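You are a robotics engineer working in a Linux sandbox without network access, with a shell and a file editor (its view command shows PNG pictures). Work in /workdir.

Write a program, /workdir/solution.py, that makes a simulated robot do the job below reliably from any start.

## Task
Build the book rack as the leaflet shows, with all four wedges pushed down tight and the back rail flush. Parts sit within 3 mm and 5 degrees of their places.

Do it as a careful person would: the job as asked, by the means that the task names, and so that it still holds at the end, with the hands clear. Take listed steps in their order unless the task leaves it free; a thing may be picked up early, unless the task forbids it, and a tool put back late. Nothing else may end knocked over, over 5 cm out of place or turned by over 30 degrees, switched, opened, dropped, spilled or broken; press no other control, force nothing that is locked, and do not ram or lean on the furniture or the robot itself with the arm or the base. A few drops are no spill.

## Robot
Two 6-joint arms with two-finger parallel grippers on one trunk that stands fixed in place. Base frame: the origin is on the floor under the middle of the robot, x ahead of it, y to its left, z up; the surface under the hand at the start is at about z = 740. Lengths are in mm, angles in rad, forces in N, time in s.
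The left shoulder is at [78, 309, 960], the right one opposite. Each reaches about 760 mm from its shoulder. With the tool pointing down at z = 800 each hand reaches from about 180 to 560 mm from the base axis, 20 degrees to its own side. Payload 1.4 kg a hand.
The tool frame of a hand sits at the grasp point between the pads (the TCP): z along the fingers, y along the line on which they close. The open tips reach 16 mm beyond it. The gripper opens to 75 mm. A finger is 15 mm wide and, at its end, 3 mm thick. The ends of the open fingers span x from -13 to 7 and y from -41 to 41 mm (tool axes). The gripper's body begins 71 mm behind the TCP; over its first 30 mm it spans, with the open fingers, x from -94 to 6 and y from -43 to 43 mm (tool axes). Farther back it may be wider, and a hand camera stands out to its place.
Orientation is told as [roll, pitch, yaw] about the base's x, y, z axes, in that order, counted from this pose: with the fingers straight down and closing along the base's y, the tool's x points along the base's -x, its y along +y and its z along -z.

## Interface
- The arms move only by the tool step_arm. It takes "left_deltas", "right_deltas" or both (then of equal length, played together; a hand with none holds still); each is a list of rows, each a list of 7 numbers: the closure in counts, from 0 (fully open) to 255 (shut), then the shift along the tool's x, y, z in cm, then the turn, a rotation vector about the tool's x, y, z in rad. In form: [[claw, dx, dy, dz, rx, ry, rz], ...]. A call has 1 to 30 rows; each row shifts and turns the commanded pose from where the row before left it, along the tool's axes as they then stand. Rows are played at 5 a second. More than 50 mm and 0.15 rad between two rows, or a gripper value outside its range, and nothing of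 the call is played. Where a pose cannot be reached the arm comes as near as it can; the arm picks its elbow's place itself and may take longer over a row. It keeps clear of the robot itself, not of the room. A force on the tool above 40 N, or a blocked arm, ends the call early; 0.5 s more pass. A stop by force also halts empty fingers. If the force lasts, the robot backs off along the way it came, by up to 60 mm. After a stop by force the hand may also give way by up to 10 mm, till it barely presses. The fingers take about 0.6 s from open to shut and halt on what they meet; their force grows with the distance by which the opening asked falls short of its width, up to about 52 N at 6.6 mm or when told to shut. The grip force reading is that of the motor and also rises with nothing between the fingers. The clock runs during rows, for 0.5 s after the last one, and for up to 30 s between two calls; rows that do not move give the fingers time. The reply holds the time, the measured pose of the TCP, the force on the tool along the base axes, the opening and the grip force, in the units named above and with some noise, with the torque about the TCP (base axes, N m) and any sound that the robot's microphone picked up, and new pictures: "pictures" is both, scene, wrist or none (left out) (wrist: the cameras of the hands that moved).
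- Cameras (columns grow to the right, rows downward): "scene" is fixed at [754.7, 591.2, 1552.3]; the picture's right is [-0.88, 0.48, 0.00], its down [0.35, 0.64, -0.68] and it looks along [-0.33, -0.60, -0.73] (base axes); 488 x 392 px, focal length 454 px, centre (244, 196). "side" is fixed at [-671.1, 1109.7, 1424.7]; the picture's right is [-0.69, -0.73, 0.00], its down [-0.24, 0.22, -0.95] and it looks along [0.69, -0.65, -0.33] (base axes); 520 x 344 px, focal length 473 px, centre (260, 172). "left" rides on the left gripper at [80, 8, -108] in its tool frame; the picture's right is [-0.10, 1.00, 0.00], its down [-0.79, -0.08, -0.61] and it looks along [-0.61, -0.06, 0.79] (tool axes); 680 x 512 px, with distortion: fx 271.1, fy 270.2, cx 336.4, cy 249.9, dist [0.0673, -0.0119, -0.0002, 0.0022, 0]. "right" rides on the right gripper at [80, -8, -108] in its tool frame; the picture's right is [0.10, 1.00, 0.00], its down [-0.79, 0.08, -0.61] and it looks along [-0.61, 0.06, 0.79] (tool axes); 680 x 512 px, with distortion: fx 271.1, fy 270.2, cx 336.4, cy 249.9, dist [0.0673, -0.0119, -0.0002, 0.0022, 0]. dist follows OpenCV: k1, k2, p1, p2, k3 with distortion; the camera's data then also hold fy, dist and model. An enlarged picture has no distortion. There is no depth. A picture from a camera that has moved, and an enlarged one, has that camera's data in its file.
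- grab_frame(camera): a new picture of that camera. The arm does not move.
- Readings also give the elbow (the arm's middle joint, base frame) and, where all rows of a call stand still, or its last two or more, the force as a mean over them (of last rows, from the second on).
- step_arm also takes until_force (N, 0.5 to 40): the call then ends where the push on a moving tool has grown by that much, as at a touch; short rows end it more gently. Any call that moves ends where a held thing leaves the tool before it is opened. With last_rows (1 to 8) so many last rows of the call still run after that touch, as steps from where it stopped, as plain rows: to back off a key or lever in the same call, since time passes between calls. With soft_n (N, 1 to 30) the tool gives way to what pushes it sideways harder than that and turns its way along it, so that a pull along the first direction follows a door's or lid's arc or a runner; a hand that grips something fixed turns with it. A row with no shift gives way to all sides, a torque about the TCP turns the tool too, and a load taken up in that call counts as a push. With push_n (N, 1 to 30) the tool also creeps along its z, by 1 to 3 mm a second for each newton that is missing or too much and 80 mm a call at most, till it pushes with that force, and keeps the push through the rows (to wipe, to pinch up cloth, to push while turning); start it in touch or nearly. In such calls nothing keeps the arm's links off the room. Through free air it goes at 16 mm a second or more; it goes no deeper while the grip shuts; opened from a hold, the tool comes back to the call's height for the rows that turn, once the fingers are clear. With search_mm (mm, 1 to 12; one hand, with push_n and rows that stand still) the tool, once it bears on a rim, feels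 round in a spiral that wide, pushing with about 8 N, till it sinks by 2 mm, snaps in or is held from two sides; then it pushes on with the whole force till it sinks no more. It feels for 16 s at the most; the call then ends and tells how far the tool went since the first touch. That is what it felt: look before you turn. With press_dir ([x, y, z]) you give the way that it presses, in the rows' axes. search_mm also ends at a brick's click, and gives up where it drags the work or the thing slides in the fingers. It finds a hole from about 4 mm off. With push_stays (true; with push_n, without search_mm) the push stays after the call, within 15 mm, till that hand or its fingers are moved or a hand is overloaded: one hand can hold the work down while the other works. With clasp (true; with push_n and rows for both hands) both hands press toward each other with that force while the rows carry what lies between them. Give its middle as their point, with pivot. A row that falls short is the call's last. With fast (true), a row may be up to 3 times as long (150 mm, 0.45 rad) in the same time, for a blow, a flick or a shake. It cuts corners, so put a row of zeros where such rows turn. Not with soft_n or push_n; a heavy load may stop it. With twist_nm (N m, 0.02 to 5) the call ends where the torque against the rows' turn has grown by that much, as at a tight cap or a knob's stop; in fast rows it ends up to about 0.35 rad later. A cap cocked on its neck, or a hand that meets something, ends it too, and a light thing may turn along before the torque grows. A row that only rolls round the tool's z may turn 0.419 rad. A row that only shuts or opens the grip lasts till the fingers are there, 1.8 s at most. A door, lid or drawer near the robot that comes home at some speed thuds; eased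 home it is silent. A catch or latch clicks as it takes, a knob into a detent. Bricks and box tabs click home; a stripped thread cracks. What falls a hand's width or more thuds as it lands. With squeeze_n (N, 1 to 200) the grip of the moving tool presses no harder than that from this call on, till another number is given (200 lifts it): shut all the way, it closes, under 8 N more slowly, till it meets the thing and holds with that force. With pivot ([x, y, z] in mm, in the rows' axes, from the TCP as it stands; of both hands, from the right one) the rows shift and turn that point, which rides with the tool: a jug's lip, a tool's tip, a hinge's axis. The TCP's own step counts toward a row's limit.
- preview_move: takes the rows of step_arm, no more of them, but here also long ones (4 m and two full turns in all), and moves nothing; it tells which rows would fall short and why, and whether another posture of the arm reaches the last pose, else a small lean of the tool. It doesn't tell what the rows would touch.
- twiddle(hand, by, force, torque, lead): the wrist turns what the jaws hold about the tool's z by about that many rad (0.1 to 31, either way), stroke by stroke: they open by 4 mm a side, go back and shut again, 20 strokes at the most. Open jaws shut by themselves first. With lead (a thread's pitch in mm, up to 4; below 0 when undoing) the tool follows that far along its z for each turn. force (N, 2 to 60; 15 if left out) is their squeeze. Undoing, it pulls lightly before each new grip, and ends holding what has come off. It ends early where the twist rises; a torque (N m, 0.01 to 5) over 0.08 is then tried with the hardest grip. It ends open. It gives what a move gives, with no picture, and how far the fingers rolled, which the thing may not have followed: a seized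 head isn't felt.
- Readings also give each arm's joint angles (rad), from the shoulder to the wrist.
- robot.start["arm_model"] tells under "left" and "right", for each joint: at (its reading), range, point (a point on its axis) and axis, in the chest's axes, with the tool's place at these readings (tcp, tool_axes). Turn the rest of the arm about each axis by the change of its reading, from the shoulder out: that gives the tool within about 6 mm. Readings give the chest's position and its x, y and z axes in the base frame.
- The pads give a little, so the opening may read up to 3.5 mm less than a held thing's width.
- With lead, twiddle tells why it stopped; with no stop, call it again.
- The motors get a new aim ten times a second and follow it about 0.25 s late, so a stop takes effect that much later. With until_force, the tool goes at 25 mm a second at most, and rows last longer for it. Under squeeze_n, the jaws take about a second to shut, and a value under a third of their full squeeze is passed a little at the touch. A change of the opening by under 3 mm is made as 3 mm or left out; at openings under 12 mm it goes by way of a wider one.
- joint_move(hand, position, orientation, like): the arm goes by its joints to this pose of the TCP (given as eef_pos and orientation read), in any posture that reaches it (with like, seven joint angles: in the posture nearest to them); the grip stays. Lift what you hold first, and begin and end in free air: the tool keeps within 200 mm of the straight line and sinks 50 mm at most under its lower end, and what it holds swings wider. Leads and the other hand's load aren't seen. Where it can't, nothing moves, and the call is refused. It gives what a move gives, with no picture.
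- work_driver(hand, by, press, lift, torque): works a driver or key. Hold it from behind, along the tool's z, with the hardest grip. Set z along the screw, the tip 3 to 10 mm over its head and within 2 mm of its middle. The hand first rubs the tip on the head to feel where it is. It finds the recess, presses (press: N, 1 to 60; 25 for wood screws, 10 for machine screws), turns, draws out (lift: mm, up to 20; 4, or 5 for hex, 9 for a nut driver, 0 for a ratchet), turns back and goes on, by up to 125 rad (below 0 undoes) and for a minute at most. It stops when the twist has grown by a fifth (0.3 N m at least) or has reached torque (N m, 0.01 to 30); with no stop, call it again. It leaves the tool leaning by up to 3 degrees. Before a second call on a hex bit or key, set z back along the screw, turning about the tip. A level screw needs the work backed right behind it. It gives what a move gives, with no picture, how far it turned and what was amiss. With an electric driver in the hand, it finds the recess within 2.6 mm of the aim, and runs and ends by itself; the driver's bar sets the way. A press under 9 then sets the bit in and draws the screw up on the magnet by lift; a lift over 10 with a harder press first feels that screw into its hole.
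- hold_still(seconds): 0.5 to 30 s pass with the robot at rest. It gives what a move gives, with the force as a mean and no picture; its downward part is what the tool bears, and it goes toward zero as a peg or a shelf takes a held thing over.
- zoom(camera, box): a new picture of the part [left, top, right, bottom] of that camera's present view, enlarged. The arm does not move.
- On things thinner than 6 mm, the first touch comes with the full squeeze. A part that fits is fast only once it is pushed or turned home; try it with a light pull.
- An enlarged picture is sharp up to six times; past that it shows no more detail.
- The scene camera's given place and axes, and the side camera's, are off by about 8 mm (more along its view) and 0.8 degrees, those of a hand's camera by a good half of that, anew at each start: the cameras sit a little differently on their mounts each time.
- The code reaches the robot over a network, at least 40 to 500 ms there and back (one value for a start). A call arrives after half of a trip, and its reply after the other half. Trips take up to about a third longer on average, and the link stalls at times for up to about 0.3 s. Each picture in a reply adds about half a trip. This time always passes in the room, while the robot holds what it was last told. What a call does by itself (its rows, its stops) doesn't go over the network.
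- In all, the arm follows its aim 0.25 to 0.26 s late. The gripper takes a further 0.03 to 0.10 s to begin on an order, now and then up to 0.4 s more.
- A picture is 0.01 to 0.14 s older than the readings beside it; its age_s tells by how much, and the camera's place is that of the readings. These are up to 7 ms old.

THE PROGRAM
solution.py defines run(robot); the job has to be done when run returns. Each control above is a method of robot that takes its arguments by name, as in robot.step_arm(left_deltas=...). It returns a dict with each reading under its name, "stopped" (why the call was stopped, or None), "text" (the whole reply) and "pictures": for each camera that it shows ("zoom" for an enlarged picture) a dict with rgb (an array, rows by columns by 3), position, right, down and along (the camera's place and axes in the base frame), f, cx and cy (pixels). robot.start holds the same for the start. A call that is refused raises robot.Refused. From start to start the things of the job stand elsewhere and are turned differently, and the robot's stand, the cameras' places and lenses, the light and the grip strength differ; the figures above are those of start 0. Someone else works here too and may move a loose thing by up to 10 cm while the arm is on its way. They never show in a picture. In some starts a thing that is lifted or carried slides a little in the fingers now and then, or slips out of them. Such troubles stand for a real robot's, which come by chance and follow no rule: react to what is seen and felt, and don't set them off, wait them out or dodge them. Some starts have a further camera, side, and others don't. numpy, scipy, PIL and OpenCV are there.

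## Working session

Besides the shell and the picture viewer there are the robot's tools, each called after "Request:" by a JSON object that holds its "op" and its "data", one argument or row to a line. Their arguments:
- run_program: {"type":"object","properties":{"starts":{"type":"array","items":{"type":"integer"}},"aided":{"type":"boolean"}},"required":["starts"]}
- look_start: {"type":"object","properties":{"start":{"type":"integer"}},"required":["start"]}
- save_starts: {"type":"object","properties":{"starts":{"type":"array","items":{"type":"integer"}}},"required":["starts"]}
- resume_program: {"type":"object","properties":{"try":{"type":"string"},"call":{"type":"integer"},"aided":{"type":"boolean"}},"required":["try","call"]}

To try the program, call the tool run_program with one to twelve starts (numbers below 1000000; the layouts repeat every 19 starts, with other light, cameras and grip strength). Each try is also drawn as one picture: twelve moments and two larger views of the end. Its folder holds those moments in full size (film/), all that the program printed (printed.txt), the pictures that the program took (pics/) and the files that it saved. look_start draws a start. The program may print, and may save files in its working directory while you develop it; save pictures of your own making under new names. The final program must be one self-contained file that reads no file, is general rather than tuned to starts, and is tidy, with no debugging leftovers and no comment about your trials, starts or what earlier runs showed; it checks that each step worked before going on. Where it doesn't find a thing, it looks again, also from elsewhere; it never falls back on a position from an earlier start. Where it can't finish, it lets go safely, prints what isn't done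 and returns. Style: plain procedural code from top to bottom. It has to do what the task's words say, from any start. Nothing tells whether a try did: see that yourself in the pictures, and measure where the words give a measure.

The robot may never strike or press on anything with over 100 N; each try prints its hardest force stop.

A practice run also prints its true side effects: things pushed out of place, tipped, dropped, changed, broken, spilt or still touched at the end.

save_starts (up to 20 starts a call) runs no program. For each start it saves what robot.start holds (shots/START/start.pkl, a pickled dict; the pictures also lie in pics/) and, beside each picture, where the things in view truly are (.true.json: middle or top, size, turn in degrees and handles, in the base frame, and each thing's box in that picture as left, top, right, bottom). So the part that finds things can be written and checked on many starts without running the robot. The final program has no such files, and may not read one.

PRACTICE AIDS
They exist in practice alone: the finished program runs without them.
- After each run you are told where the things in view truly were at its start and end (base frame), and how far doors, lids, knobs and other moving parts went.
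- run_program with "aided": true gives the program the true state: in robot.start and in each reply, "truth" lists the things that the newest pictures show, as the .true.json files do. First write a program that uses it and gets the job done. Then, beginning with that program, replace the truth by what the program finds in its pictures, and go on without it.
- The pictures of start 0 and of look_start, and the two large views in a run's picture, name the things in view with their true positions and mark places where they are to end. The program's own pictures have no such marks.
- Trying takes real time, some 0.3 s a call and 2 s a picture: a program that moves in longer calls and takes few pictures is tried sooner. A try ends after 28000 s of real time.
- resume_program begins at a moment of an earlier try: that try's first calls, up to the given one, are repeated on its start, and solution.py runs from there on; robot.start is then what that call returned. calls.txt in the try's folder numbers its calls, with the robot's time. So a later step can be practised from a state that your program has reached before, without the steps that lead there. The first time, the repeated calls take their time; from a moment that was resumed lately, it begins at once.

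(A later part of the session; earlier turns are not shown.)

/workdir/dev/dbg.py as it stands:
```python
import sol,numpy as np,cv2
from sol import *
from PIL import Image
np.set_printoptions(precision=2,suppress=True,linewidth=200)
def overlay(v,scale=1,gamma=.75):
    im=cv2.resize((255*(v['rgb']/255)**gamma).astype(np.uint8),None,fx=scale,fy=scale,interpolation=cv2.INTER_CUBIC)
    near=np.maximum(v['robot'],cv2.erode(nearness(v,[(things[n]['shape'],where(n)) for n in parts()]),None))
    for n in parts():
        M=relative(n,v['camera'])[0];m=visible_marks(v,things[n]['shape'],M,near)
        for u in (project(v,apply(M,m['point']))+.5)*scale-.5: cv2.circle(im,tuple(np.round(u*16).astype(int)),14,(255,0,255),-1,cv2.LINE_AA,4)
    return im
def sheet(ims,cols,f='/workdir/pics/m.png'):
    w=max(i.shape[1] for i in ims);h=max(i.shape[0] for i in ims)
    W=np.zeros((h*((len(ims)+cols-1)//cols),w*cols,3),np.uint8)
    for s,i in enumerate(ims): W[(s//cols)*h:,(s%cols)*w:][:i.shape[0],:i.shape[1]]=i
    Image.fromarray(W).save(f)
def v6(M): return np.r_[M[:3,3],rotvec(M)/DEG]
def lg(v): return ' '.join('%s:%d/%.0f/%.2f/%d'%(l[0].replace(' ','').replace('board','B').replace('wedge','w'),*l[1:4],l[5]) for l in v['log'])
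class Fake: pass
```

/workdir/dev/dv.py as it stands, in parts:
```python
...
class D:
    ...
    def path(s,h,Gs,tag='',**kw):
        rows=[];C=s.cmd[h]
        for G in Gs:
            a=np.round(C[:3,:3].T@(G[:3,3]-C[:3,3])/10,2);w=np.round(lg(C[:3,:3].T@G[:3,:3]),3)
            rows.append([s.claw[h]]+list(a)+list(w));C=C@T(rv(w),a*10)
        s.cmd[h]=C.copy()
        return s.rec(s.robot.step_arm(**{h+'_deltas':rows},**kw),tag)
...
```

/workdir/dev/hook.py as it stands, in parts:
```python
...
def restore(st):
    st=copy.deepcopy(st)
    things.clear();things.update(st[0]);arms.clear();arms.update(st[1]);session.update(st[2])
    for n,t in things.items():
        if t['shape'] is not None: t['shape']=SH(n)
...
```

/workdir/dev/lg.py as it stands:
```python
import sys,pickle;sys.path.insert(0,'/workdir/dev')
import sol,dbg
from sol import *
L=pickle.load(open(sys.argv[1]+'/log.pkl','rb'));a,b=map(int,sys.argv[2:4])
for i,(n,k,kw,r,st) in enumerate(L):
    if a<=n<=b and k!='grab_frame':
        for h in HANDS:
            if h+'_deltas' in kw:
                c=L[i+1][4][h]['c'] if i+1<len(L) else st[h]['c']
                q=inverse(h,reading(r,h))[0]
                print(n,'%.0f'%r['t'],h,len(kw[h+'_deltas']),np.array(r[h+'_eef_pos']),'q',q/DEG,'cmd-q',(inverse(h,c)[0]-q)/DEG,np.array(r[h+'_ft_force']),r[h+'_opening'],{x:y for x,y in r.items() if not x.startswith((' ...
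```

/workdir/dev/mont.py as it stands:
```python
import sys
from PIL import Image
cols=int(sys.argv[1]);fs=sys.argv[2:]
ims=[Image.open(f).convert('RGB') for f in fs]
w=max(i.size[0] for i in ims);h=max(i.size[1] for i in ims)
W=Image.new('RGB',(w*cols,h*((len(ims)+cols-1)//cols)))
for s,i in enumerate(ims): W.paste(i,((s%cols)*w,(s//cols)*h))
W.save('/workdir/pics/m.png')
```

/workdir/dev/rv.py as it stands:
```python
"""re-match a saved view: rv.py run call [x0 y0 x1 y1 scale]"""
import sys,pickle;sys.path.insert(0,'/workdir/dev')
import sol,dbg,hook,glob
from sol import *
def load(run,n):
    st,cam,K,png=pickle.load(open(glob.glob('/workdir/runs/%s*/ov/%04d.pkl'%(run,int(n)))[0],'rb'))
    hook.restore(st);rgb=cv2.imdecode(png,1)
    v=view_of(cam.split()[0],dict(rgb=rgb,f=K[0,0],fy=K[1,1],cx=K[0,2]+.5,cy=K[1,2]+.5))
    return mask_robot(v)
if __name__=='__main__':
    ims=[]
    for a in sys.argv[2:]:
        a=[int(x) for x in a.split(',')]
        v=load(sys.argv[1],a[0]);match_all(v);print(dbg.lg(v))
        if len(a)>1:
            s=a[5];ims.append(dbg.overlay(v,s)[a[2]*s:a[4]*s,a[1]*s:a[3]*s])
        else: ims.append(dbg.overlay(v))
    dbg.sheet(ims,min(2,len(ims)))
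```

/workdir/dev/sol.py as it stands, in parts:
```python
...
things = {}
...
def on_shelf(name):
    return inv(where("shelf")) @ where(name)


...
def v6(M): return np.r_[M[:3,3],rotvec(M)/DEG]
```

View /workdir/pics/m.png

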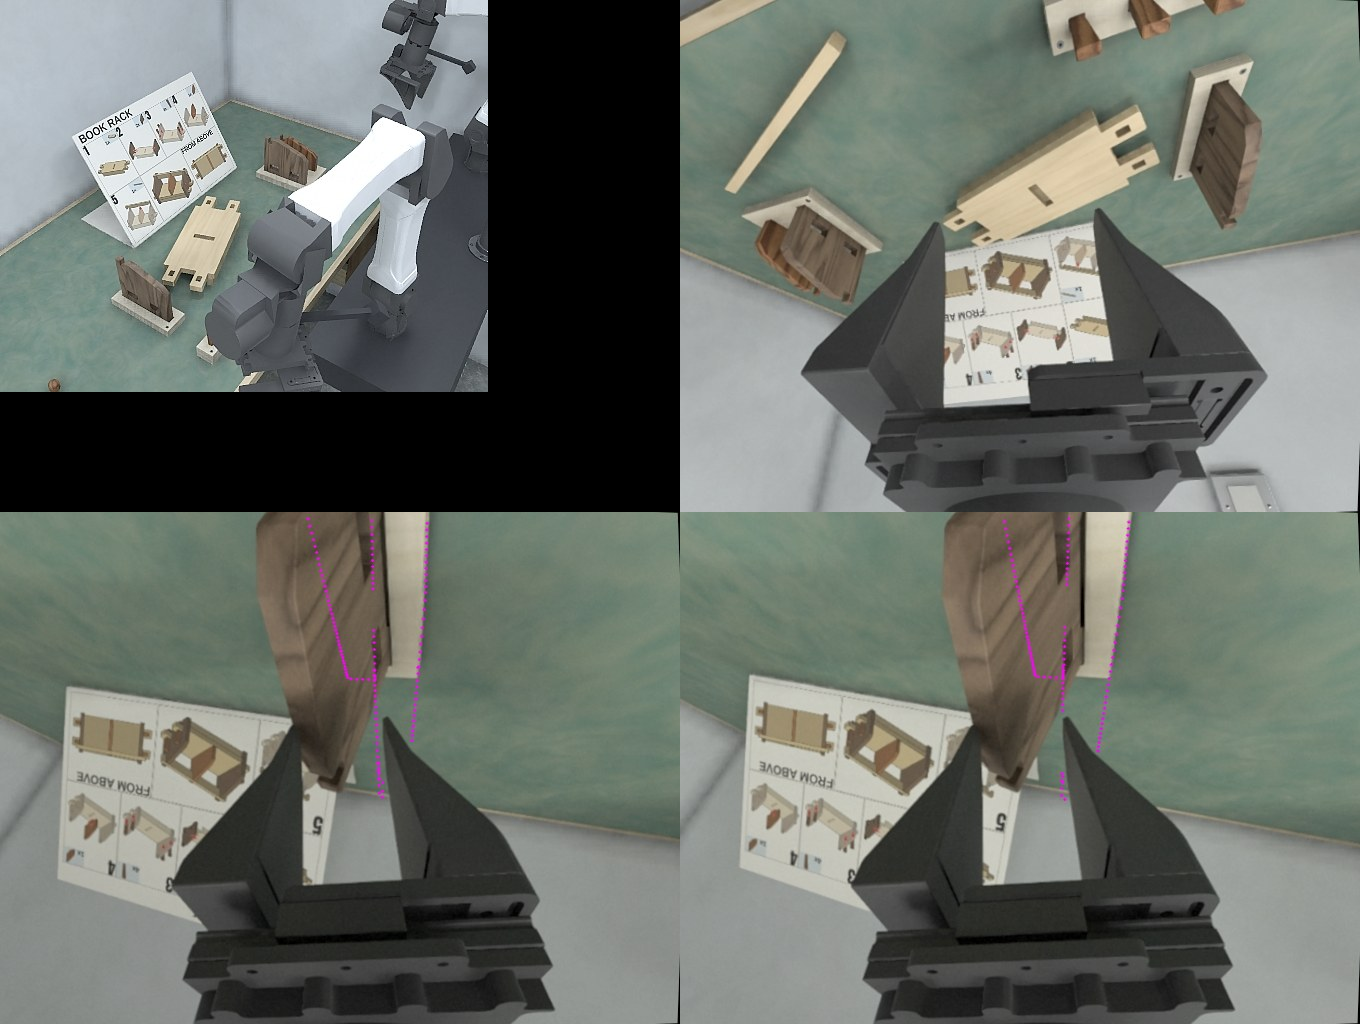

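```bash
cd /workdir; R=runs/027_start100/ov; python3 dev/mont.py 3 $R/0009.jpg $R/0016.jpg $R/0018.jpg $R/0045.jpg $R/0047.jpg $R/0059.jpg; python3 dev/lg.py runs/027_start100 41 66 | cut -c1-220
```

```text
42 109 right 18 [ 264. -302. 1002.] q [ -1.4  -15.97 112.36  71.72  88.66  -1.2 ] cmd-q [-0.    0.38 -0.06  0.23  0.14  0.05] [ 0.4 -2.  -0.5] 29.3 {}
43 112 right 3 [ 264.  -301.9 1001.9] q [ -1.37 -15.97 112.38  71.7   88.66  -1.17] cmd-q [-0.03  0.38 -0.08  0.25  0.14  0.02] [-1.8 -0.7 -1.2] 52.4 {}
44 117 right 21 [447.6  -1.9 833.4] q [ 34.95  40.13  85.43  30.48  74.11 -33.33] cmd-q [ 0.1   0.42 -0.49  0.05 -0.01 -0.18] [-3.6 -1.   1. ] 52.4 {}
46 121 right 11 [449.5   0.3 811.7] q [ 34.94  42.66  86.42  26.91  73.76 -33.58] cmd-q [ 0.15 -0.12  0.17 -0.08  0.18  0.15] [-0.4 -0.3 -0.1] 52.4 {}
48 124 right 9 [449.1  -1.  789. ] q [ 34.82  44.92  88.07  23.18  73.71 -33.58] cmd-q [ 0.23  0.15  0.12 -0.47  0.23  0.19] [-2.3 -1.4  0.3] 52.4 {}
49 126 right 3 [449.3  -0.8 789.2] q [ 34.84  44.94  87.99  23.22  73.74 -33.61] cmd-q [ 0.21  0.14  0.19 -0.51  0.2   0.21] [-3.4 -2.3  0.6] 27.7 {}
50 127 right 1 [449.5  -1.2 789.3] q [ 34.79  44.91  88.02  23.22  73.74 -33.6 ] cmd-q [ 0.15  0.01 -0.06 -0.01  0.13  0.08] [-3.9 -2.2 -0.2] 27.7 {}
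51 134 right 30 [ 367.7 -204.8  786.2] q [ 10.48  21.21 127.99  21.7   62.96 -75.57] cmd-q [-0.49 -1.29  0.53  0.22  0.09 -2.86] [ 7.3  3.1 -3. ] 27.7 {}
52 135 right 2 [ 367.7 -205.7  786.3] q [ 10.44  21.02 128.22  21.92  63.07 -78.01] cmd-q [-0.51 -0.89 -0.35  1.45  1.27 -2.59] [ 1.5  3.2 -2.9] 27.7 {}
53 136 right 2 [ 363.7 -209.1  785.7] q [ 10.14  21.06 128.12  23.26  63.37 -78.32] cmd-q [-0.23 -0.47 -1.07  1.35  2.11 -1.86] [-3.3  1.9 -4. ] 27.7 {}
54 137 right 2 [ 363.9 -208.9  785.5] q [ 10.23  21.11 128.08  23.22  63.49 -78.33] cmd-q [ 0.02 -0.09 -1.09  1.15  2.86 -1.13] [-3.7  0.5 -3.2] 27.7 {}
55 138 right 2 [ 364.1 -207.9  785.3] q [ 10.44  21.21 127.98  23.19  63.56 -78.24] cmd-q [ 0.07  0.13 -0.91  0.83  3.55 -0.44] [-2.7  0.   0.1] 27.7 {}
56 139 right 1 [ 364.2 -207.3  785.5] q [ 10.36  21.19 128.03  23.06  63.23 -78.15] cmd-q [ 0.18  0.01 -0.12  0.17  0.45 -0.01] [-0.4 -0.3  0. ] 27.7 {}
57 141 right 3 [ 364.  -206.4  785.6] q [ 10.53  21.17 128.02  23.06  63.24 -78.09] cmd-q [ 0.01  0.02 -0.11  0.17  0.44 -0.07] [ 0.  -0.6 -0.3] 45.8 {}
58 143 right 9 [ 363.4 -207.   824.5] q [ 10.41  15.14 124.95  32.26  63.17 -77.89] cmd-q [ 0.18 -0.11 -0.22  0.23  0.18 -0.14] [ 1.6  0.5 -0.4] 45.8 {}
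60 149 right 21 [ 263.3 -302.8 1000.6] q [ -1.45 -15.41 112.26  72.07  88.76  -1.65] cmd-q [ 0.07  0.22 -0.24  0.3   0.1   0.35] [-0.2 -0.2 -0.7] 45.8 {}
61 151 left 3 [108.6 574.7 999.4] q [-78.46   4.    95.13  74.42  85.09 -29.45] cmd-q [-0.08  0.25 -0.38  0.22 -0.03  0.13] [ 1.   0.1 -0.3] 38.9 {}
62 160 left 30 [562.8 322.2 872.7] q [-7.74 46.16 65.73 47.64 71.74 -8.78] cmd-q [ 0.09  1.66  0.15 -2.09 -0.85  0.36] [1.1 1.  3.2] 38.9 {}
63 161 left 4 [568.  314.4 867.1] q [-7.93 46.   68.34 43.37 68.25 -8.12] cmd-q [-0.04  0.68  0.48 -0.99  3.76 -0.88] [3.7 0.1 5.7] 39.4 {}
65 165 left 11 [568.8 308.2 864.3] q [-7.67 45.38 70.6  40.63 67.21 -6.54] cmd-q [-0.4   2.09  1.1  -2.51  5.62 -1.17] [-6.8 -1.6  7.9] 39.4 {}
66 168 left 11 [568.6 307.7 863.5] q [-7.82 45.19 71.31 39.85 66.61 -6.31] cmd-q [-0.35  2.77  0.67 -1.98  6.49 -1.67] [-7.8 -0.9  9.6] 39.6 {}
```

View /workdir/pics/m.png

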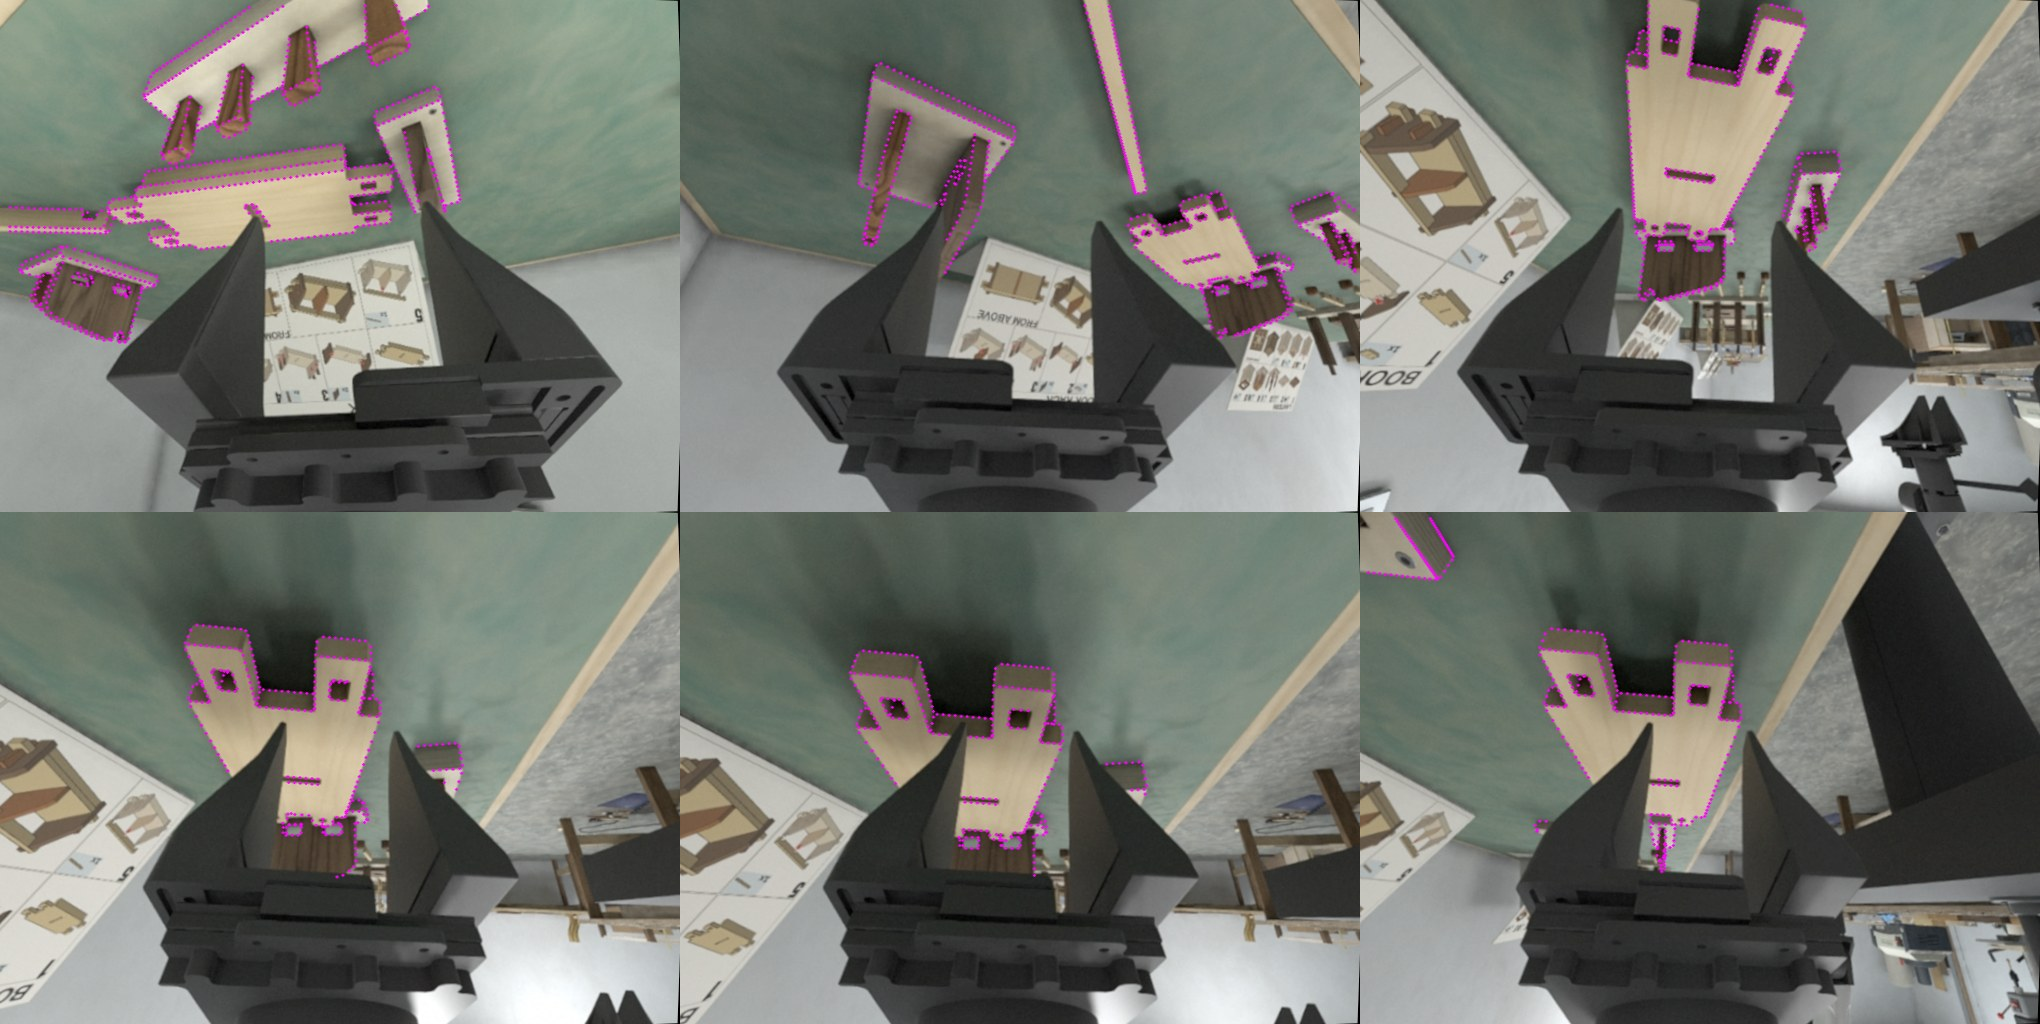

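```bash
cd /workdir; python3 dev/lg.py runs/027_start102 1 12 | cut -c1-260; cat runs/027_start102/pics/*scene*.json | head -30 | tr -d ' \n' | cut -c1-500; echo; R=runs/027_start104/ov; ls $R | tail -46 | grep jpg | tr '\n' ' '; python3 dev/mont.py 2 $R/0398.jpg $R/0399.jpg $R/0467.jpg $R/0468.jpg
```

```text
1 8 left 24 [ 99.6 580.  998.5] q [-79.86   4.53  94.78  74.    85.99 -29.96] cmd-q [ 0.05 -0.16 -0.18  0.08  0.04  0.39] [0.5 1.8 1.6] 75.0 {}
2 12 right 18 [ 248.4 -294.5 1000.5] q [  1.49 -15.85 112.63  75.14  90.24   1.7 ] cmd-q [-0.1   0.39 -0.17 -0.15 -0.03 -0.32] [-0.8  0.8  0.5] 75.0 {}
4 18 left 25 [321.6 243.  997.5] q [ 12.34 -11.12 110.75  58.89  90.57   1.88] cmd-q [ 0.13  0.15 -0.51 -0.14  0.13 -0.2 ] [ 1.1 -0.7  1. ] 75.0 {}
6 23 left 17 [351.2 346.4 982.7] q [-15.03  -3.04 106.96  62.23  67.01 -57.75] cmd-q [-0.22 -0.23 -0.13  0.29 -0.4  -0.24] [ 0.  -0.5 -0.6] 75.0 {}
8 30 left 30 [320.6 136.7 982.1] q [ 38.09   0.39 103.7   63.15 113.79  59.9 ] cmd-q [ 0.44  0.92 -1.21  1.19  1.06  0.55] [-3.3  6.7 -4.4] 75.0 {}
9 31 left 1 [320.9 137.  982.5] q [ 37.98   0.32 103.69  63.13 113.73  59.86] cmd-q [ 0.07 -0.44  0.03 -0.02 -0.03 -0.26] [ 1.4  0.1 -0.3] 75.0 {}
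11 35 left 17 [264.5 249.7 952.4] q [ 15.38 -39.06 141.    42.34  93.52   5.83] cmd-q [-1.59 -1.84  1.93 -1.35 -1.61 -3.35] [ 1.7 -4.7  4.2] 75.0 {}
{"position":[-99.3,983.5,1638.0],"right":[-0.8307,-0.5567,0.0],"down":[-0.3409,0.5087,-0.7906],"along":[0.4401,-0.6568,-0.6123],"f":538.5,"cx":244.0,"cy":196.0,"age_s":0.086}{"position":[-99.3,983.5,1638.0],"right":[-0.8307,-0.5567,0.0],"down":[-0.3409,0.5087,-0.7906],"along":[0.4401,-0.6568,-0.6123],"f":538.5,"cx":244.0,"cy":196.0,"age_s":0.062}

0394.jpg 0398.jpg 0399.jpg 0404.jpg 0405.jpg 0411.jpg 0412.jpg 0417.jpg 0418.jpg 0424.jpg 0425.jpg 0430.jpg 0431.jpg 0437.jpg 0438.jpg 0443.jpg 0444.jpg 0451.jpg 0452.jpg 0457.jpg 0458.jpg 0467.jpg 0468.jpg 
```

View /workdir/pics/m.png

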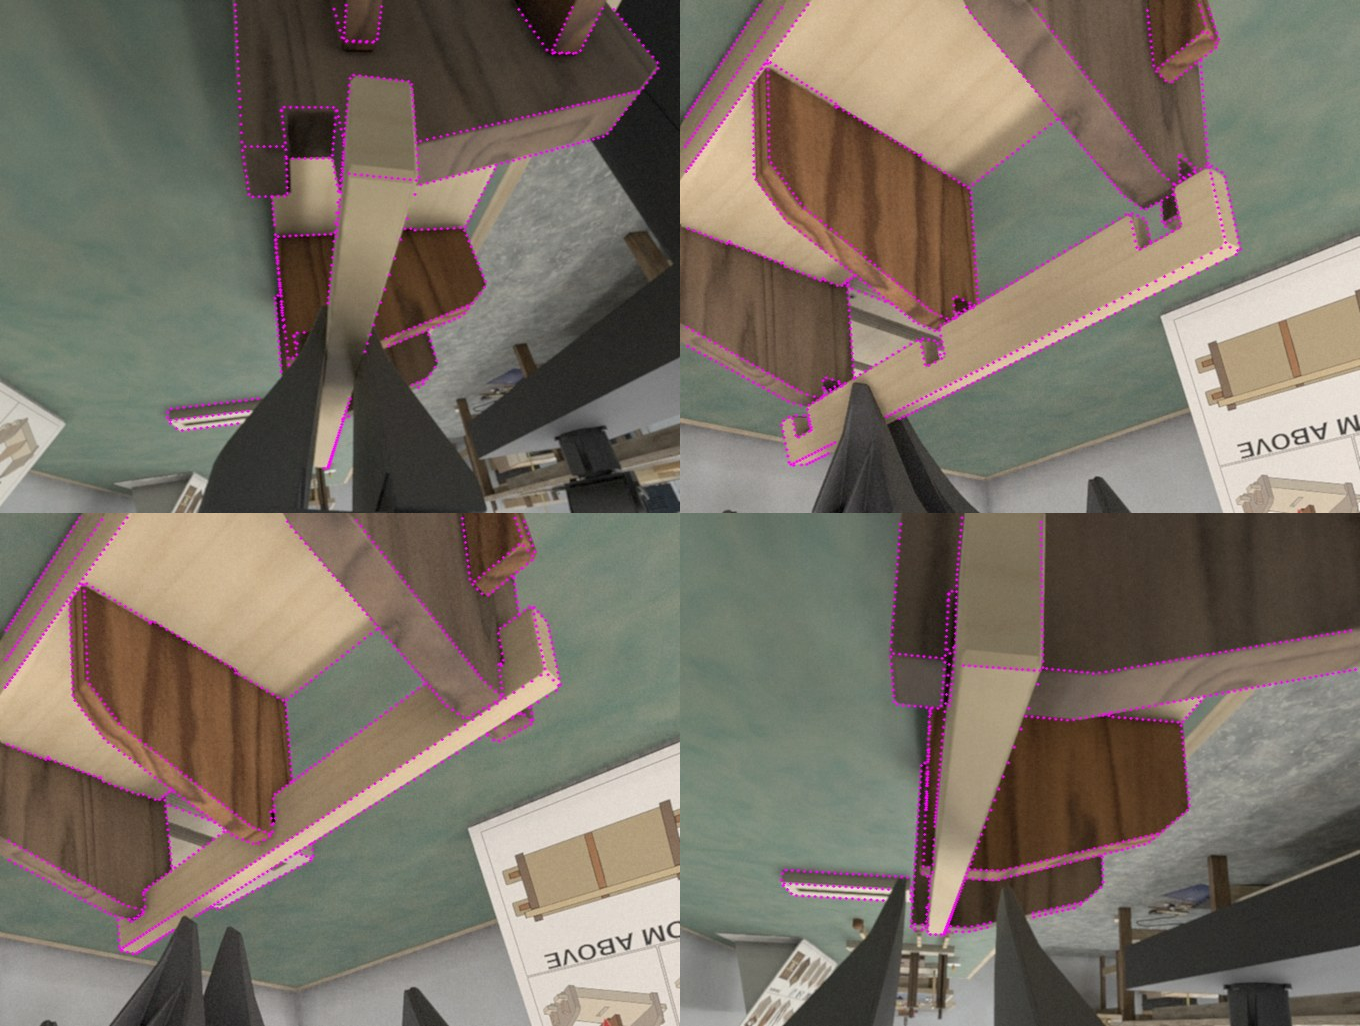

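```bash
cd /workdir; cat > /tmp/t.py <<'F'
import sys,glob;sys.path.insert(0,'/workdir/dev')
import rv,sol,hook,pickle
from sol import *
from dbg import v6
for r in sys.argv[1:]:
  print(r)
  for f in sorted(glob.glob('/workdir/runs/%s/ck/*.pkl'%r))[-7:]:
    hook.restore(pickle.load(open(f,'rb')))
    print(f[-8:-4],*[n[0]+str(v6(on_shelf(n))[[1,2,3,5]]) for n in ('left board','right board','divider')if things[n]['parent']=='shelf'])
F
python3 /tmp/t.py 027_start104 027_start95 027_start99 027_start110; grep -h 'pressed\|bear\|dropped' runs/027_start104/dev.txt | cut -c1-120; grep ' see ' runs/027_start104/dev.txt | tail -24 | cut -c1-260
```

```text
027_start104
0147 l[118.39  -0.04   0.09   0.02] r[-118.26   -0.08    0.02   -0.1 ]
0206 l[118.43  -0.11   0.13   0.02] r[-116.63   -0.08    0.12   -0.18]
0267 l[111.56  -1.27  -5.61  -3.98] r[-117.58    0.09   -2.15   -0.22]
0304 l[115.5   -0.21  -1.48   0.9 ] r[-117.45    0.16   -1.97   -0.29]
0341 l[116.94   0.05   1.04   0.57] r[-117.34    0.12   -1.87   -0.36]
0377 l[119.5    0.04   1.77   0.21] r[-118.89    0.06   -1.88   -0.13] d[ 0.43 28.44  0.12  0.11]
0471 l[118.29  -0.21   0.49   0.11] r[-120.74    0.09   -3.48   -0.18] d[-0.41 28.96  0.77 -0.62]
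027_start95
0147 l[117.91  -0.02  -0.17  -0.31] r[-118.34    0.07    0.05   -0.5 ]
0208 l[117.56  -0.17  -0.11  -0.45] r[-115.66   -0.15    0.31   -0.36]
0244 l[117.64  -0.19  -0.08  -0.45] r[-117.07    0.12   -1.55   -0.6 ]
0282 l[116.25   0.05  -0.8   -0.46] r[-117.1     0.15   -1.54   -0.56]
0319 l[117.25   0.33   0.99   0.39] r[-117.03    0.13   -1.43   -0.63]
0358 l[118.77   0.36   1.66   0.22] r[-119.11    0.05   -1.68   -0.33] d[ 0.07 28.48  0.21  0.19]
0423 l[118.63   0.31   0.61  -0.08] r[-123.04    0.13   -2.7    -0.41] d[ 0.2  28.81  0.16 -0.41]
027_start99
0179 l[118.5    0.04   0.12   0.07] r[-118.39    0.01   -0.05   -0.16]
0241 l[117.52   0.05  -0.11  -0.1 ] r[-115.69    0.02    1.5    -0.17]
0278 l[117.51   0.03  -0.12  -0.11] r[-116.67    0.08   -0.72   -0.61]
0314 l[117.2    0.25  -0.25  -0.05] r[-116.63    0.08   -0.68   -0.6 ]
0351 l[117.39   0.3    1.15   0.31] r[-116.62    0.09   -0.67   -0.61]
0390 l[119.54   0.37   2.07   0.04] r[-119.87    0.2    -1.98    0.11] d[ 0.16 28.66  0.11  0.15]
0442 l[118.05   0.45   0.5    0.08] r[-120.09    0.18   -0.94   -0.51] d[-0.34 28.88 -0.06 -0.91]
027_start110
0128 l[118.08   0.19  -0.15   0.08] r[-118.74    0.11    0.04   -0.15]
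0188 l[118.01   0.15  -0.19   0.07] r[-117.38    0.23    0.19   -0.19]
0249 l[118.     0.14  -0.2    0.05] r[-117.65    0.42   -1.84   -0.16]
0285 l[116.75   0.25  -0.36   0.24] r[-117.55    0.37   -1.77   -0.2 ]
0320 l[117.11   0.34   0.89   0.36] r[-117.44    0.3    -1.64   -0.26]
0357 l[119.56   0.39   1.92  -0.01] r[-119.49    0.35   -1.86   -0.02] d[ 0.02 28.71  0.08  0.69]
0422 l[117.76   0.71  -0.14  -0.05] r[-117.74    0.22   -0.99   -1.09] d[-0.33 29.9  -0.18 -0.38]
195 510 dropped [  31.76 -129.49    6.29   -0.02    6.16 -179.48]
199 519 bear 17 [-0.2, 0.6, 14.1]
204 527 pressed 17 [  31.79 -129.15    2.73    0.11    6.51 -179.52]
256 669 dropped [ -32.14 -129.41    5.03    0.76    6.16 -179.71]
260 678 bear 17 [0.7, 2.5, 13.4]
265 686 pressed 17 [ -32.12 -129.36    4.35    0.82    5.96 -179.71]
292 756 dropped [ 31.8  129.51   6.2   -3.91  -0.3    0.15]
296 766 bear 17 [-2.9, -1.0, 14.6]
301 774 pressed 17 [ 31.72 129.47   3.59  -3.67  -0.09   0.53]
329 845 dropped [-31.91 129.42   5.74  -4.01  -0.44  -0.26]
333 854 bear 17 [1.2, -1.6, 12.5]
338 863 pressed 17 [-31.95 129.31   3.8   -3.99  -0.38  -0.01]
367 942 bear 8 [0.7, 1.1, 5.7]
461 1189 bear 10 [-2.0, -0.4, 7.9]
393 1013 see right camera shelf:26/4/1.00/2 rightB:191/2/0.83/1 rightB:191/9/0.84/1 rail:131/7/0.90/1 leftB:34/0/0.62/2 leftB:34/1/0.62/1 leftB:34/4/0.96/7 MOVED:0/0/0.00/0 divider:104/0/0.80/7 divider:104/3/0.91/9 MOVED:0/0/0.00/0 stands:49/0/1.00/8 w3:21/2/0
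394 1013 see left camera shelf:154/8/0.94/1 rail:299/2/0.90/10 divider:194/1/0.75/2 divider:194/3/0.86/7 MOVED:0/0/0.00/0 rightB:105/0/0.98/1 leftB:148/5/0.87/14 stands:17/0/0.98/1 w2:42/1/0.57/1 w2:42/4/0.98/1 MOVED:0/0/0.00/0
398 1026 see right camera shelf:19/3/1.00/1 rightB:196/2/0.87/1 rail:123/1/0.90/0 leftB:30/0/0.62/1 leftB:30/1/1.00/5 MOVED:0/0/0.00/0 divider:96/1/0.82/10 divider:96/3/0.95/7 MOVED:0/0/0.00/0 stands:43/0/1.00/5 w3:34/0/1.00/0 w4:29/1/0.67/0 w4:29/4/0.68/1 w4:
399 1026 see left camera shelf:159/2/0.93/0 rail:302/1/0.93/4 divider:168/1/0.85/4 divider:168/2/0.91/6 rightB:86/0/0.98/1 leftB:125/3/0.84/5 leftB:125/8/0.93/4 w2:44/0/0.93/0
404 1042 see right camera shelf:36/13/0.94/2 rightB:151/2/0.82/3 rightB:151/9/0.87/1 rail:121/0/0.60/0 rail:121/16/0.84/2 MOVED:0/0/0.00/0 leftB:16/1/1.00/6 divider:82/0/0.96/1 stands:34/1/1.00/7 w3:46/1/0.75/0 w3:46/4/0.94/2 MOVED:0/0/0.00/0 w4:26/8/0.71/0 w4
405 1042 see left camera shelf:158/2/0.97/1 rail:277/2/0.90/5 divider:156/0/0.62/6 divider:156/2/0.93/9 MOVED:0/0/0.00/0 rightB:77/0/1.00/1 leftB:90/1/0.52/1 leftB:90/8/0.97/4 MOVED:0/0/0.00/0 stands:16/0/0.97/3 w2:45/0/0.98/2
411 1061 see right camera shelf:13/3/0.93/2 rightB:201/2/0.84/1 rightB:201/9/0.84/0 rail:126/1/0.86/1 leftB:32/0/0.64/1 leftB:32/1/0.94/6 MOVED:0/0/0.00/0 divider:103/1/0.85/12 stands:52/0/0.97/0 w3:34/1/0.85/0 w4:31/1/0.73/0 w4:31/4/0.73/0 w4:31/17/0.85/0
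412 1061 see left camera shelf:157/2/0.94/0 rail:296/1/0.94/1 divider:167/0/0.81/6 divider:167/2/0.90/2 rightB:88/0/0.98/1 leftB:123/3/0.92/7 w2:44/0/0.99/0
417 1076 see right camera shelf:19/6/0.89/1 rightB:151/6/0.84/9 rightB:151/10/0.93/2 rail:124/1/0.58/0 rail:124/25/0.79/1 MOVED:0/0/0.00/0 leftB:19/1/0.93/7 divider:89/0/0.81/1 divider:89/2/0.97/3 MOVED:0/0/0.00/0 stands:42/1/1.00/1 w3:41/1/0.82/1 w3:41/5/0.93
418 1076 see left camera shelf:155/3/0.97/1 rail:275/2/0.80/37 rail:275/22/0.93/5 MOVED:0/0/0.00/0 divider:162/1/0.82/3 divider:162/2/0.89/5 rightB:85/0/0.97/3 leftB:112/1/0.93/3 w2:45/0/0.98/3
424 1094 see right camera rightB:210/7/0.87/3 rail:124/2/0.83/2 rail:124/31/0.85/2 leftB:39/1/0.80/1 leftB:39/1/0.95/6 MOVED:0/0/0.00/0 divider:109/0/0.95/4 stands:63/0/1.00/8 w3:27/1/0.90/0 w4:20/1/0.76/0
425 1094 see left camera shelf:159/2/0.95/0 rail:295/1/0.94/4 divider:175/0/0.85/5 divider:175/2/0.94/3 rightB:91/0/0.99/1 leftB:135/3/0.83/5 leftB:135/8/0.92/5 w2:42/0/0.99/4
430 1110 see right camera shelf:13/7/1.00/1 rightB:162/6/0.86/1 rail:122/1/0.52/0 rail:122/29/0.82/2 MOVED:0/0/0.00/0 leftB:22/1/0.73/9 divider:100/0/0.96/5 stands:51/1/1.00/1 w3:28/1/0.85/1 w3:28/5/0.85/1 w4:21/1/0.66/0
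431 1110 see left camera shelf:161/3/0.98/1 rail:268/2/0.97/10 divider:156/0/0.83/1 divider:156/2/0.92/6 rightB:79/0/0.57/0 rightB:79/2/0.99/5 MOVED:0/0/0.00/0 leftB:98/1/0.99/1 w2:47/0/0.98/2
437 1127 see right camera rightB:207/7/0.86/4 rail:121/1/0.87/1 leftB:47/1/0.78/6 leftB:47/1/0.81/7 divider:98/0/0.97/3 stands:66/0/0.96/1 w3:28/1/0.95/1 w4:21/1/0.61/0
438 1127 see left camera shelf:157/2/0.96/0 rail:295/1/0.91/12 divider:171/0/0.86/1 rightB:91/0/0.98/0 leftB:128/0/0.84/1 leftB:128/8/0.91/1 w2:45/0/0.98/2
443 1142 see right camera rightB:188/23/0.84/0 rightB:188/23/0.81/0 rail:113/1/0.44/0 rail:113/31/0.85/2 MOVED:0/0/0.00/0 divider:57/4/0.92/6 leftB:25/1/0.61/2 stands:54/1/1.00/0 w4:54/1/0.62/0 w4:54/7/0.62/0 w4:54/27/0.92/2 MOVED:0/0/0.00/0 w3:25/1/0.76/0
444 1142 see left camera shelf:162/3/0.96/1 rail:225/2/0.97/4 divider:159/0/0.84/1 divider:159/2/0.90/4 rightB:85/0/0.98/2 leftB:118/0/0.66/7 leftB:118/8/0.83/2 MOVED:0/0/0.00/0 stands:27/0/0.99/0 w2:46/0/0.95/4
451 1164 see right camera rightB:182/8/0.92/1 rail:118/1/0.79/1 rail:118/35/0.80/1 leftB:48/1/0.79/3 leftB:48/1/0.79/3 divider:88/1/0.81/3 divider:88/3/0.83/1 stands:63/0/1.00/1 w4:31/1/0.88/0 w3:17/1/1.00/0
452 1164 see left camera shelf:160/2/0.97/1 rail:292/1/0.95/8 divider:164/0/0.86/1 rightB:88/0/0.99/1 leftB:124/0/0.61/2 leftB:124/8/0.95/1 MOVED:0/0/0.00/0 w2:46/0/0.93/1
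457 1179 see right camera rightB:183/23/0.99/1 rail:96/1/0.54/0 rail:96/32/0.83/2 MOVED:0/0/0.00/0 leftB:20/4/1.00/25 divider:31/0/0.54/3 divider:31/2/1.00/2 MOVED:0/0/0.00/0 stands:59/1/0.95/11 w4:62/3/0.90/4 w3:23/2/0.79/0
458 1179 see left camera shelf:161/2/0.90/8 rail:217/2/0.96/2 divider:159/1/0.86/5 rightB:85/0/0.95/4 leftB:119/1/0.76/15 leftB:119/8/0.87/2 MOVED:0/0/0.00/0 stands:30/0/0.98/3 w2:46/0/0.99/5
467 1199 see left camera shelf:159/8/0.96/0 rail:262/5/0.97/49 divider:161/0/0.86/3 rightB:82/0/1.00/0 leftB:119/1/0.83/1 leftB:119/8/0.90/1 stands:32/0/0.99/1 w2:47/0/0.99/3
468 1199 see right camera rightB:172/14/0.86/1 rail:173/2/0.91/5 leftB:81/1/0.81/18 leftB:81/1/0.82/7 divider:135/1/0.77/20 divider:135/3/0.95/3 MOVED:0/0/0.00/0 stands:60/0/0.92/11
```

```bash
cd /workdir; cat > /tmp/t.py <<'F'
import glob,re,collections
D=collections.defaultdict(list)
for f in glob.glob('/workdir/runs/027*/dev.txt'):
    name=None;k=0
    for l in open(f):
        w=l.split()
        if w[2]=='grip': name=' '.join(w[3:-3]).replace(' ','').replace('board','B').replace('wedge','w');k=0
        elif w[2]=='grasp': name=None
        elif w[2]=='see' and name:
            v=[float(x.split('/')[2]) for x in w[5:] if x.startswith(name+':')];n=[x.split(':')[1].split('/')[0] for x in w[5:] if x.startswith(name+':')]
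            D[re.sub(r'\d','',name),k].append('%.2f'%max(v) if v else '-');k+=1
for k in sorted(D): print(k,*sorted(D[k]))
F
python3 /tmp/t.py; for s in 95 99 110; do grep -v ' see \| settle ' runs/027_start$s/dev.txt | grep 'hover\| in \|home\|left \[\|rail \[\|stood\|shelf off\|grip w' | cut -c1-130 | awk '{$2="";print}' | grep -v hover; done | head -90
```

```text
('divider', 0) 0.87 0.96 1.00 1.00
('divider', 1) 0.89 0.89 0.91 0.99
('leftB', 0) 0.41 0.51 0.91 0.93 0.95 0.99
('leftB', 1) 0.58 0.92 0.95 0.96 0.98
('rail', 0) 0.98 0.98 0.98 1.00 1.00 1.00 1.00 1.00 1.00
('rail', 1) 0.96 0.97 0.97 0.98 0.98 0.98 0.98 1.00 1.00
('rightB', 0) 0.97 0.99 0.99 0.99
('rightB', 1) 0.93 0.96 0.96 0.98
('shelf', 0) 0.87 0.93 0.95 0.98 1.00
('shelf', 1) 0.94 0.97 0.97 0.97 0.98
('w', 0) 0.89 0.93 0.94 0.94 0.95 0.96 0.97 0.97 0.97 0.97 0.98 0.98 0.98 0.98 0.98 0.99 0.99 0.99 1.00 1.00 1.00 1.00
('w', 1) 0.81 0.86 0.87 0.87 0.90 0.91 0.92 0.92 0.94 0.95 0.95 0.97 0.98 0.99 1.00 1.00 1.00 1.00 1.00 1.00 1.00 1.00
43  shelf off 195.21 32.83
60  shelf off 1.68 0.11
83  in [ 0.21 151.06 -0.26 0.19 -0.51 0.14]
90  home [ 0.15 117.98 -0.03 -0.34 -0.09 -0.37]
95  left [ 0.03 117.99 0.02 -0.1 -0.2 -0.35]
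124  in [ 3.42 -163.64 0.17 -2.35 -0.44 -0.34]
133  in [ 0.37 -154.55 0.28 -1.09 -0.29 0.03]
139  home [ 0.79 -117.96 0.11 -0.13 -0.15 -0.57]
144  left [ 0.6 -118.34 0.07 0.05 -0.23 -0.5 ]
147  grip wedge 4 0.0 left 0
167  stood [ 0.62 4.14 -0.29 0.78 -0.09 0.21]
173  grip wedge 4 0.0 right 0
194  in [ 0.5 3.33 -23.5 0.66 -1.03 0.72]
208  grip wedge 3 0.65 right 180
208  grip wedge 3 0.65 right 0
230  in [ 0.5 3.31 -24.96 0.26 -0.28 -0.25]
244  grip wedge 2 0.0 left 0
244  grip wedge 2 0.0 left 0
267  in [ -0.33 3.72 -23.93 0.45 -0.04 0.21]
282  grip wedge 1 0.0 left 0
282  grip wedge 1 0.0 left 0
304  in [ -0.37 4.16 -21.45 0.4 -0.17 0.22]
346  in [ 0.04 0.06 -10.13 0.39 -0.04 0.21]
386  in [-5.98 2.81 9.03 3.62 1.48 -0.73]
399  in [-2.23 -1.24 3.99 -6.07 0.36 -0.76]
411  in [ 1.92 -0.81 -14.26 -0.27 -0.36 -0.77]
420  rail [49.15 0.44 92.82 0.3 -1.34 -0.07]
45  shelf off 127.31 9.28
64  shelf off 1.0 0.83
86  in [ 0.68 156.42 0.51 0.87 -0.4 0.24]
91  home [ 0.3 118.36 0.3 1.09 -0.2 0.04]
96  left [ 0.06 118.27 0.12 0.02 -0.26 0.04]
122  in [ 0.1 -161.55 0.36 -1.93 -0.01 0.07]
129  in [ 0.21 -162. 0.66 -2.38 -0.01 -0.25]
137  in [ -0.99 -161.87 0.63 -2.15 0.06 -0.1 ]
144  in [ 0.08 -161.35 0.47 -1.73 -0. 0.14]
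151  in [ 1.02 -162.11 0.44 -2.17 -0.2 -0.12]
158  in [ -0.6 -161.52 0.62 -1.86 0.04 0.05]
165  in [ 0.25 -154.13 0.27 -0.6 -0.14 -0.27]
171  home [ -0.04 -118.37 0.35 -0.83 -0.07 -0.44]
176  left [ 0.59 -118.39 0.01 -0.05 -0.25 -0.16]
179  grip wedge 4 0.0 left 0
200  stood [ 0.83 2.82 -0.24 0.84 -0.48 -0.21]
206  grip wedge 4 0.0 right 0
227  in [ -0.08 3.56 -20.72 0.6 0.76 -0.01]
241  grip wedge 3 0.07 right 180
241  grip wedge 3 0.07 right 0
264  in [ 0.16 3.87 -21.54 0.44 0.74 -0.83]
278  grip wedge 2 0.0 left 0
278  grip wedge 2 0.0 left 0
299  in [ -0.36 3.62 -22.72 0.69 -0.34 0.18]
314  grip wedge 1 0.0 left 0
314  grip wedge 1 0.0 left 0
336  in [ 0.07 4.24 -21.21 0.71 -0.07 0.34]
379  in [ 0.52 0.09 -10.12 0.14 0.01 0.07]
417  in [-2.4 -1.91 3.63 -6.28 -0.07 -1.13]
430  in [ -0.36 -0.59 -13.16 -0.01 0.11 -0.09]
439  rail [48.47 -0.1 92.6 0.2 -1.24 0.18]
40  shelf off 228.45 3.03
56  shelf off 4.57 0.68
79  in [ 0.31 155.85 0.24 1.01 -0.34 0.02]
84  home [ 0.36 118.25 0.29 1.12 -0.25 0.19]
89  left [ 0.38 118.16 0.24 -0.13 -0.32 0.05]
116  in [ 1.05 -154.39 -0.02 -0.62 -0.33 -0.52]
120  home [ 0.37 -118.55 0.18 -1.15 0.08 -0.29]
125  left [ 0.48 -118.74 0.11 0.04 -0.22 -0.15]
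128  grip wedge 4 0.0 left 180
147  stood [-1.65 3.31 0.03 0.53 0.48 0.2 ]
153  grip wedge 4 0.0 right 180
174  in [ 0.23 1.52 -22.07 -0.04 -0.24 0.98]
188  grip wedge 3 0.0 left 180
208  stood [-0.08 2.08 2.66 0.21 0.06 0.06]
214  grip wedge 3 0.0 right 0
235  in [ 0.42 1.36 -19.67 0.21 0.5 -0.29]
249  grip wedge 2 0.32 left 0
249  grip wedge 2 0.32 left 0
270  in [ 0.42 3.89 -17.3 0.78 -0.41 0.33]
285  grip wedge 1 0.0 left 0
285  grip wedge 1 0.0 left 0
305  in [ -0.13 4.04 -20.75 0.52 0.47 0.77]
347  in [ 0.5 -1.02 -10.3 -0.3 -0.26 0.36]
385  in [ 2.39 -0.22 1.18 0.27 -1.79 -0.79]
396  in [-2.17 0.09 3.18 -6.45 0.34 -1.07]
409  in [ -0.42 0.54 -12.93 -0.06 0.22 -0.12]
419  rail [48.46 0.5 92.79 0.27 -1.39 0.22]
```

```bash
cd /workdir; R=runs/027_start99/ov; grep -v ' settle ' runs/027_start99/dev.txt | awk '$1>=112 && $1<=130' | cut -c1-200; python3 dev/mont.py 2 $R/0121.jpg $R/0122.jpg $R/0128.jpg $R/0129.jpg; python3 dev/lg.py runs/027_start99 114 129 | cut -c1-200
```

```text
114 270 see left camera shelf:264/9/0.83/1 shelf:264/13/0.83/0 rail:77/1/0.79/2 rail:77/5/0.81/0 rightB:210/10/0.23/28 rightB:210/13/0.26/18 rightB:210/36/0.84/22 MOVED:0/0/0.00/0 divider:91/0/0.97/9 
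115 270 see right camera shelf:338/9/0.95/7 rightB:148/3/0.92/13 stands:45/0/0.99/2
118 277 see left camera shelf:267/1/0.96/1 rightB:254/3/0.93/1 rail:34/0/0.91/0 stands:94/0/0.97/3 divider:112/0/0.99/1
119 277 see right camera shelf:489/2/0.89/9 rightB:129/0/0.96/1 stands:70/0/1.00/10 divider:28/0/1.00/5 leftB:12/0/1.00/2
119 277 hover [   0.81 -169.08    5.24   -0.1    -0.12   -0.1 ]
121 282 see left camera shelf:241/11/0.99/0 rightB:218/3/0.90/3 rail:47/0/1.00/1 stands:91/0/1.00/1 divider:106/0/0.98/0
122 282 see right camera shelf:489/2/0.91/3 rightB:130/0/0.97/1 stands:77/0/1.00/2 divider:30/0/1.00/1 leftB:16/0/1.00/1
122 282 in [   0.1  -161.55    0.36   -1.93   -0.01    0.07]
125 288 see left camera shelf:267/3/0.99/0 rightB:254/3/0.88/1 rail:35/0/1.00/0 divider:114/0/0.99/0 stands:93/0/1.00/1
126 288 see right camera shelf:493/1/0.89/11 rightB:149/0/0.96/0 stands:76/0/1.00/5 leftB:14/0/0.96/0 divider:27/0/0.98/0
126 288 hover [   0.7  -168.56    4.78    0.14   -0.13    0.12]
128 292 see left camera shelf:236/11/0.99/0 rightB:212/3/0.93/1 rail:47/1/1.00/1 divider:107/0/0.98/1 stands:91/0/1.00/1
129 292 see right camera shelf:489/1/0.90/8 rightB:148/0/0.96/0 stands:72/0/1.00/0 divider:32/0/1.00/2 leftB:13/0/1.00/0
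129 292 in [   0.21 -162.      0.66   -2.38   -0.01   -0.25]
116 274 right 12 [ 363.8 -288.4  859.9] q [  2.92   4.09 128.96  25.92  91.27  -0.27] cmd-q [ 0.18 -0.61 -0.54 -0.21  0.35  0.04] [ 0.6 -0.3 -2. ] 14.2 {}
117 277 right 11 [ 365.4 -288.3  863.1] q [  3.12   3.61 128.77  26.02  91.69  -0.08] cmd-q [-0.02 -0.27 -0.42 -0.33 -0.01 -0.13] [-0.6 -0.1 -2.6] 14.2 {}
120 282 right 12 [ 364.6 -276.   858.6] q [  6.49   4.43 129.04  25.3   94.22   2.15] cmd-q [ 0.32 -0.13 -0.38 -0.74 -1.18  1.06] [-1.8 -2.  -1. ] 14.2 {}
123 285 right 6 [ 366.1 -290.   866.6] q [  2.63   3.25 128.28  26.74  91.19  -0.76] cmd-q [-0.08 -0.32 -0.42 -0.1  -0.01 -0.08] [-1.2 -0.3 -2.7] 14.2 {}
124 288 right 11 [ 365.1 -288.7  862.6] q [  2.84   3.59 128.91  25.88  91.2   -0.45] cmd-q [ 0.28 -0.15 -0.61 -0.21  0.22  0.2 ] [ 0.2 -0.2 -2.1] 14.2 {}
127 292 right 12 [ 365.1 -276.1  858.7] q [  6.71   4.52 128.94  25.31  94.81   2.63] cmd-q [ 0.08 -0.17 -0.25 -0.8  -1.86  0.63] [ 0.9 -0.4 -1.1] 14.2 {}
```

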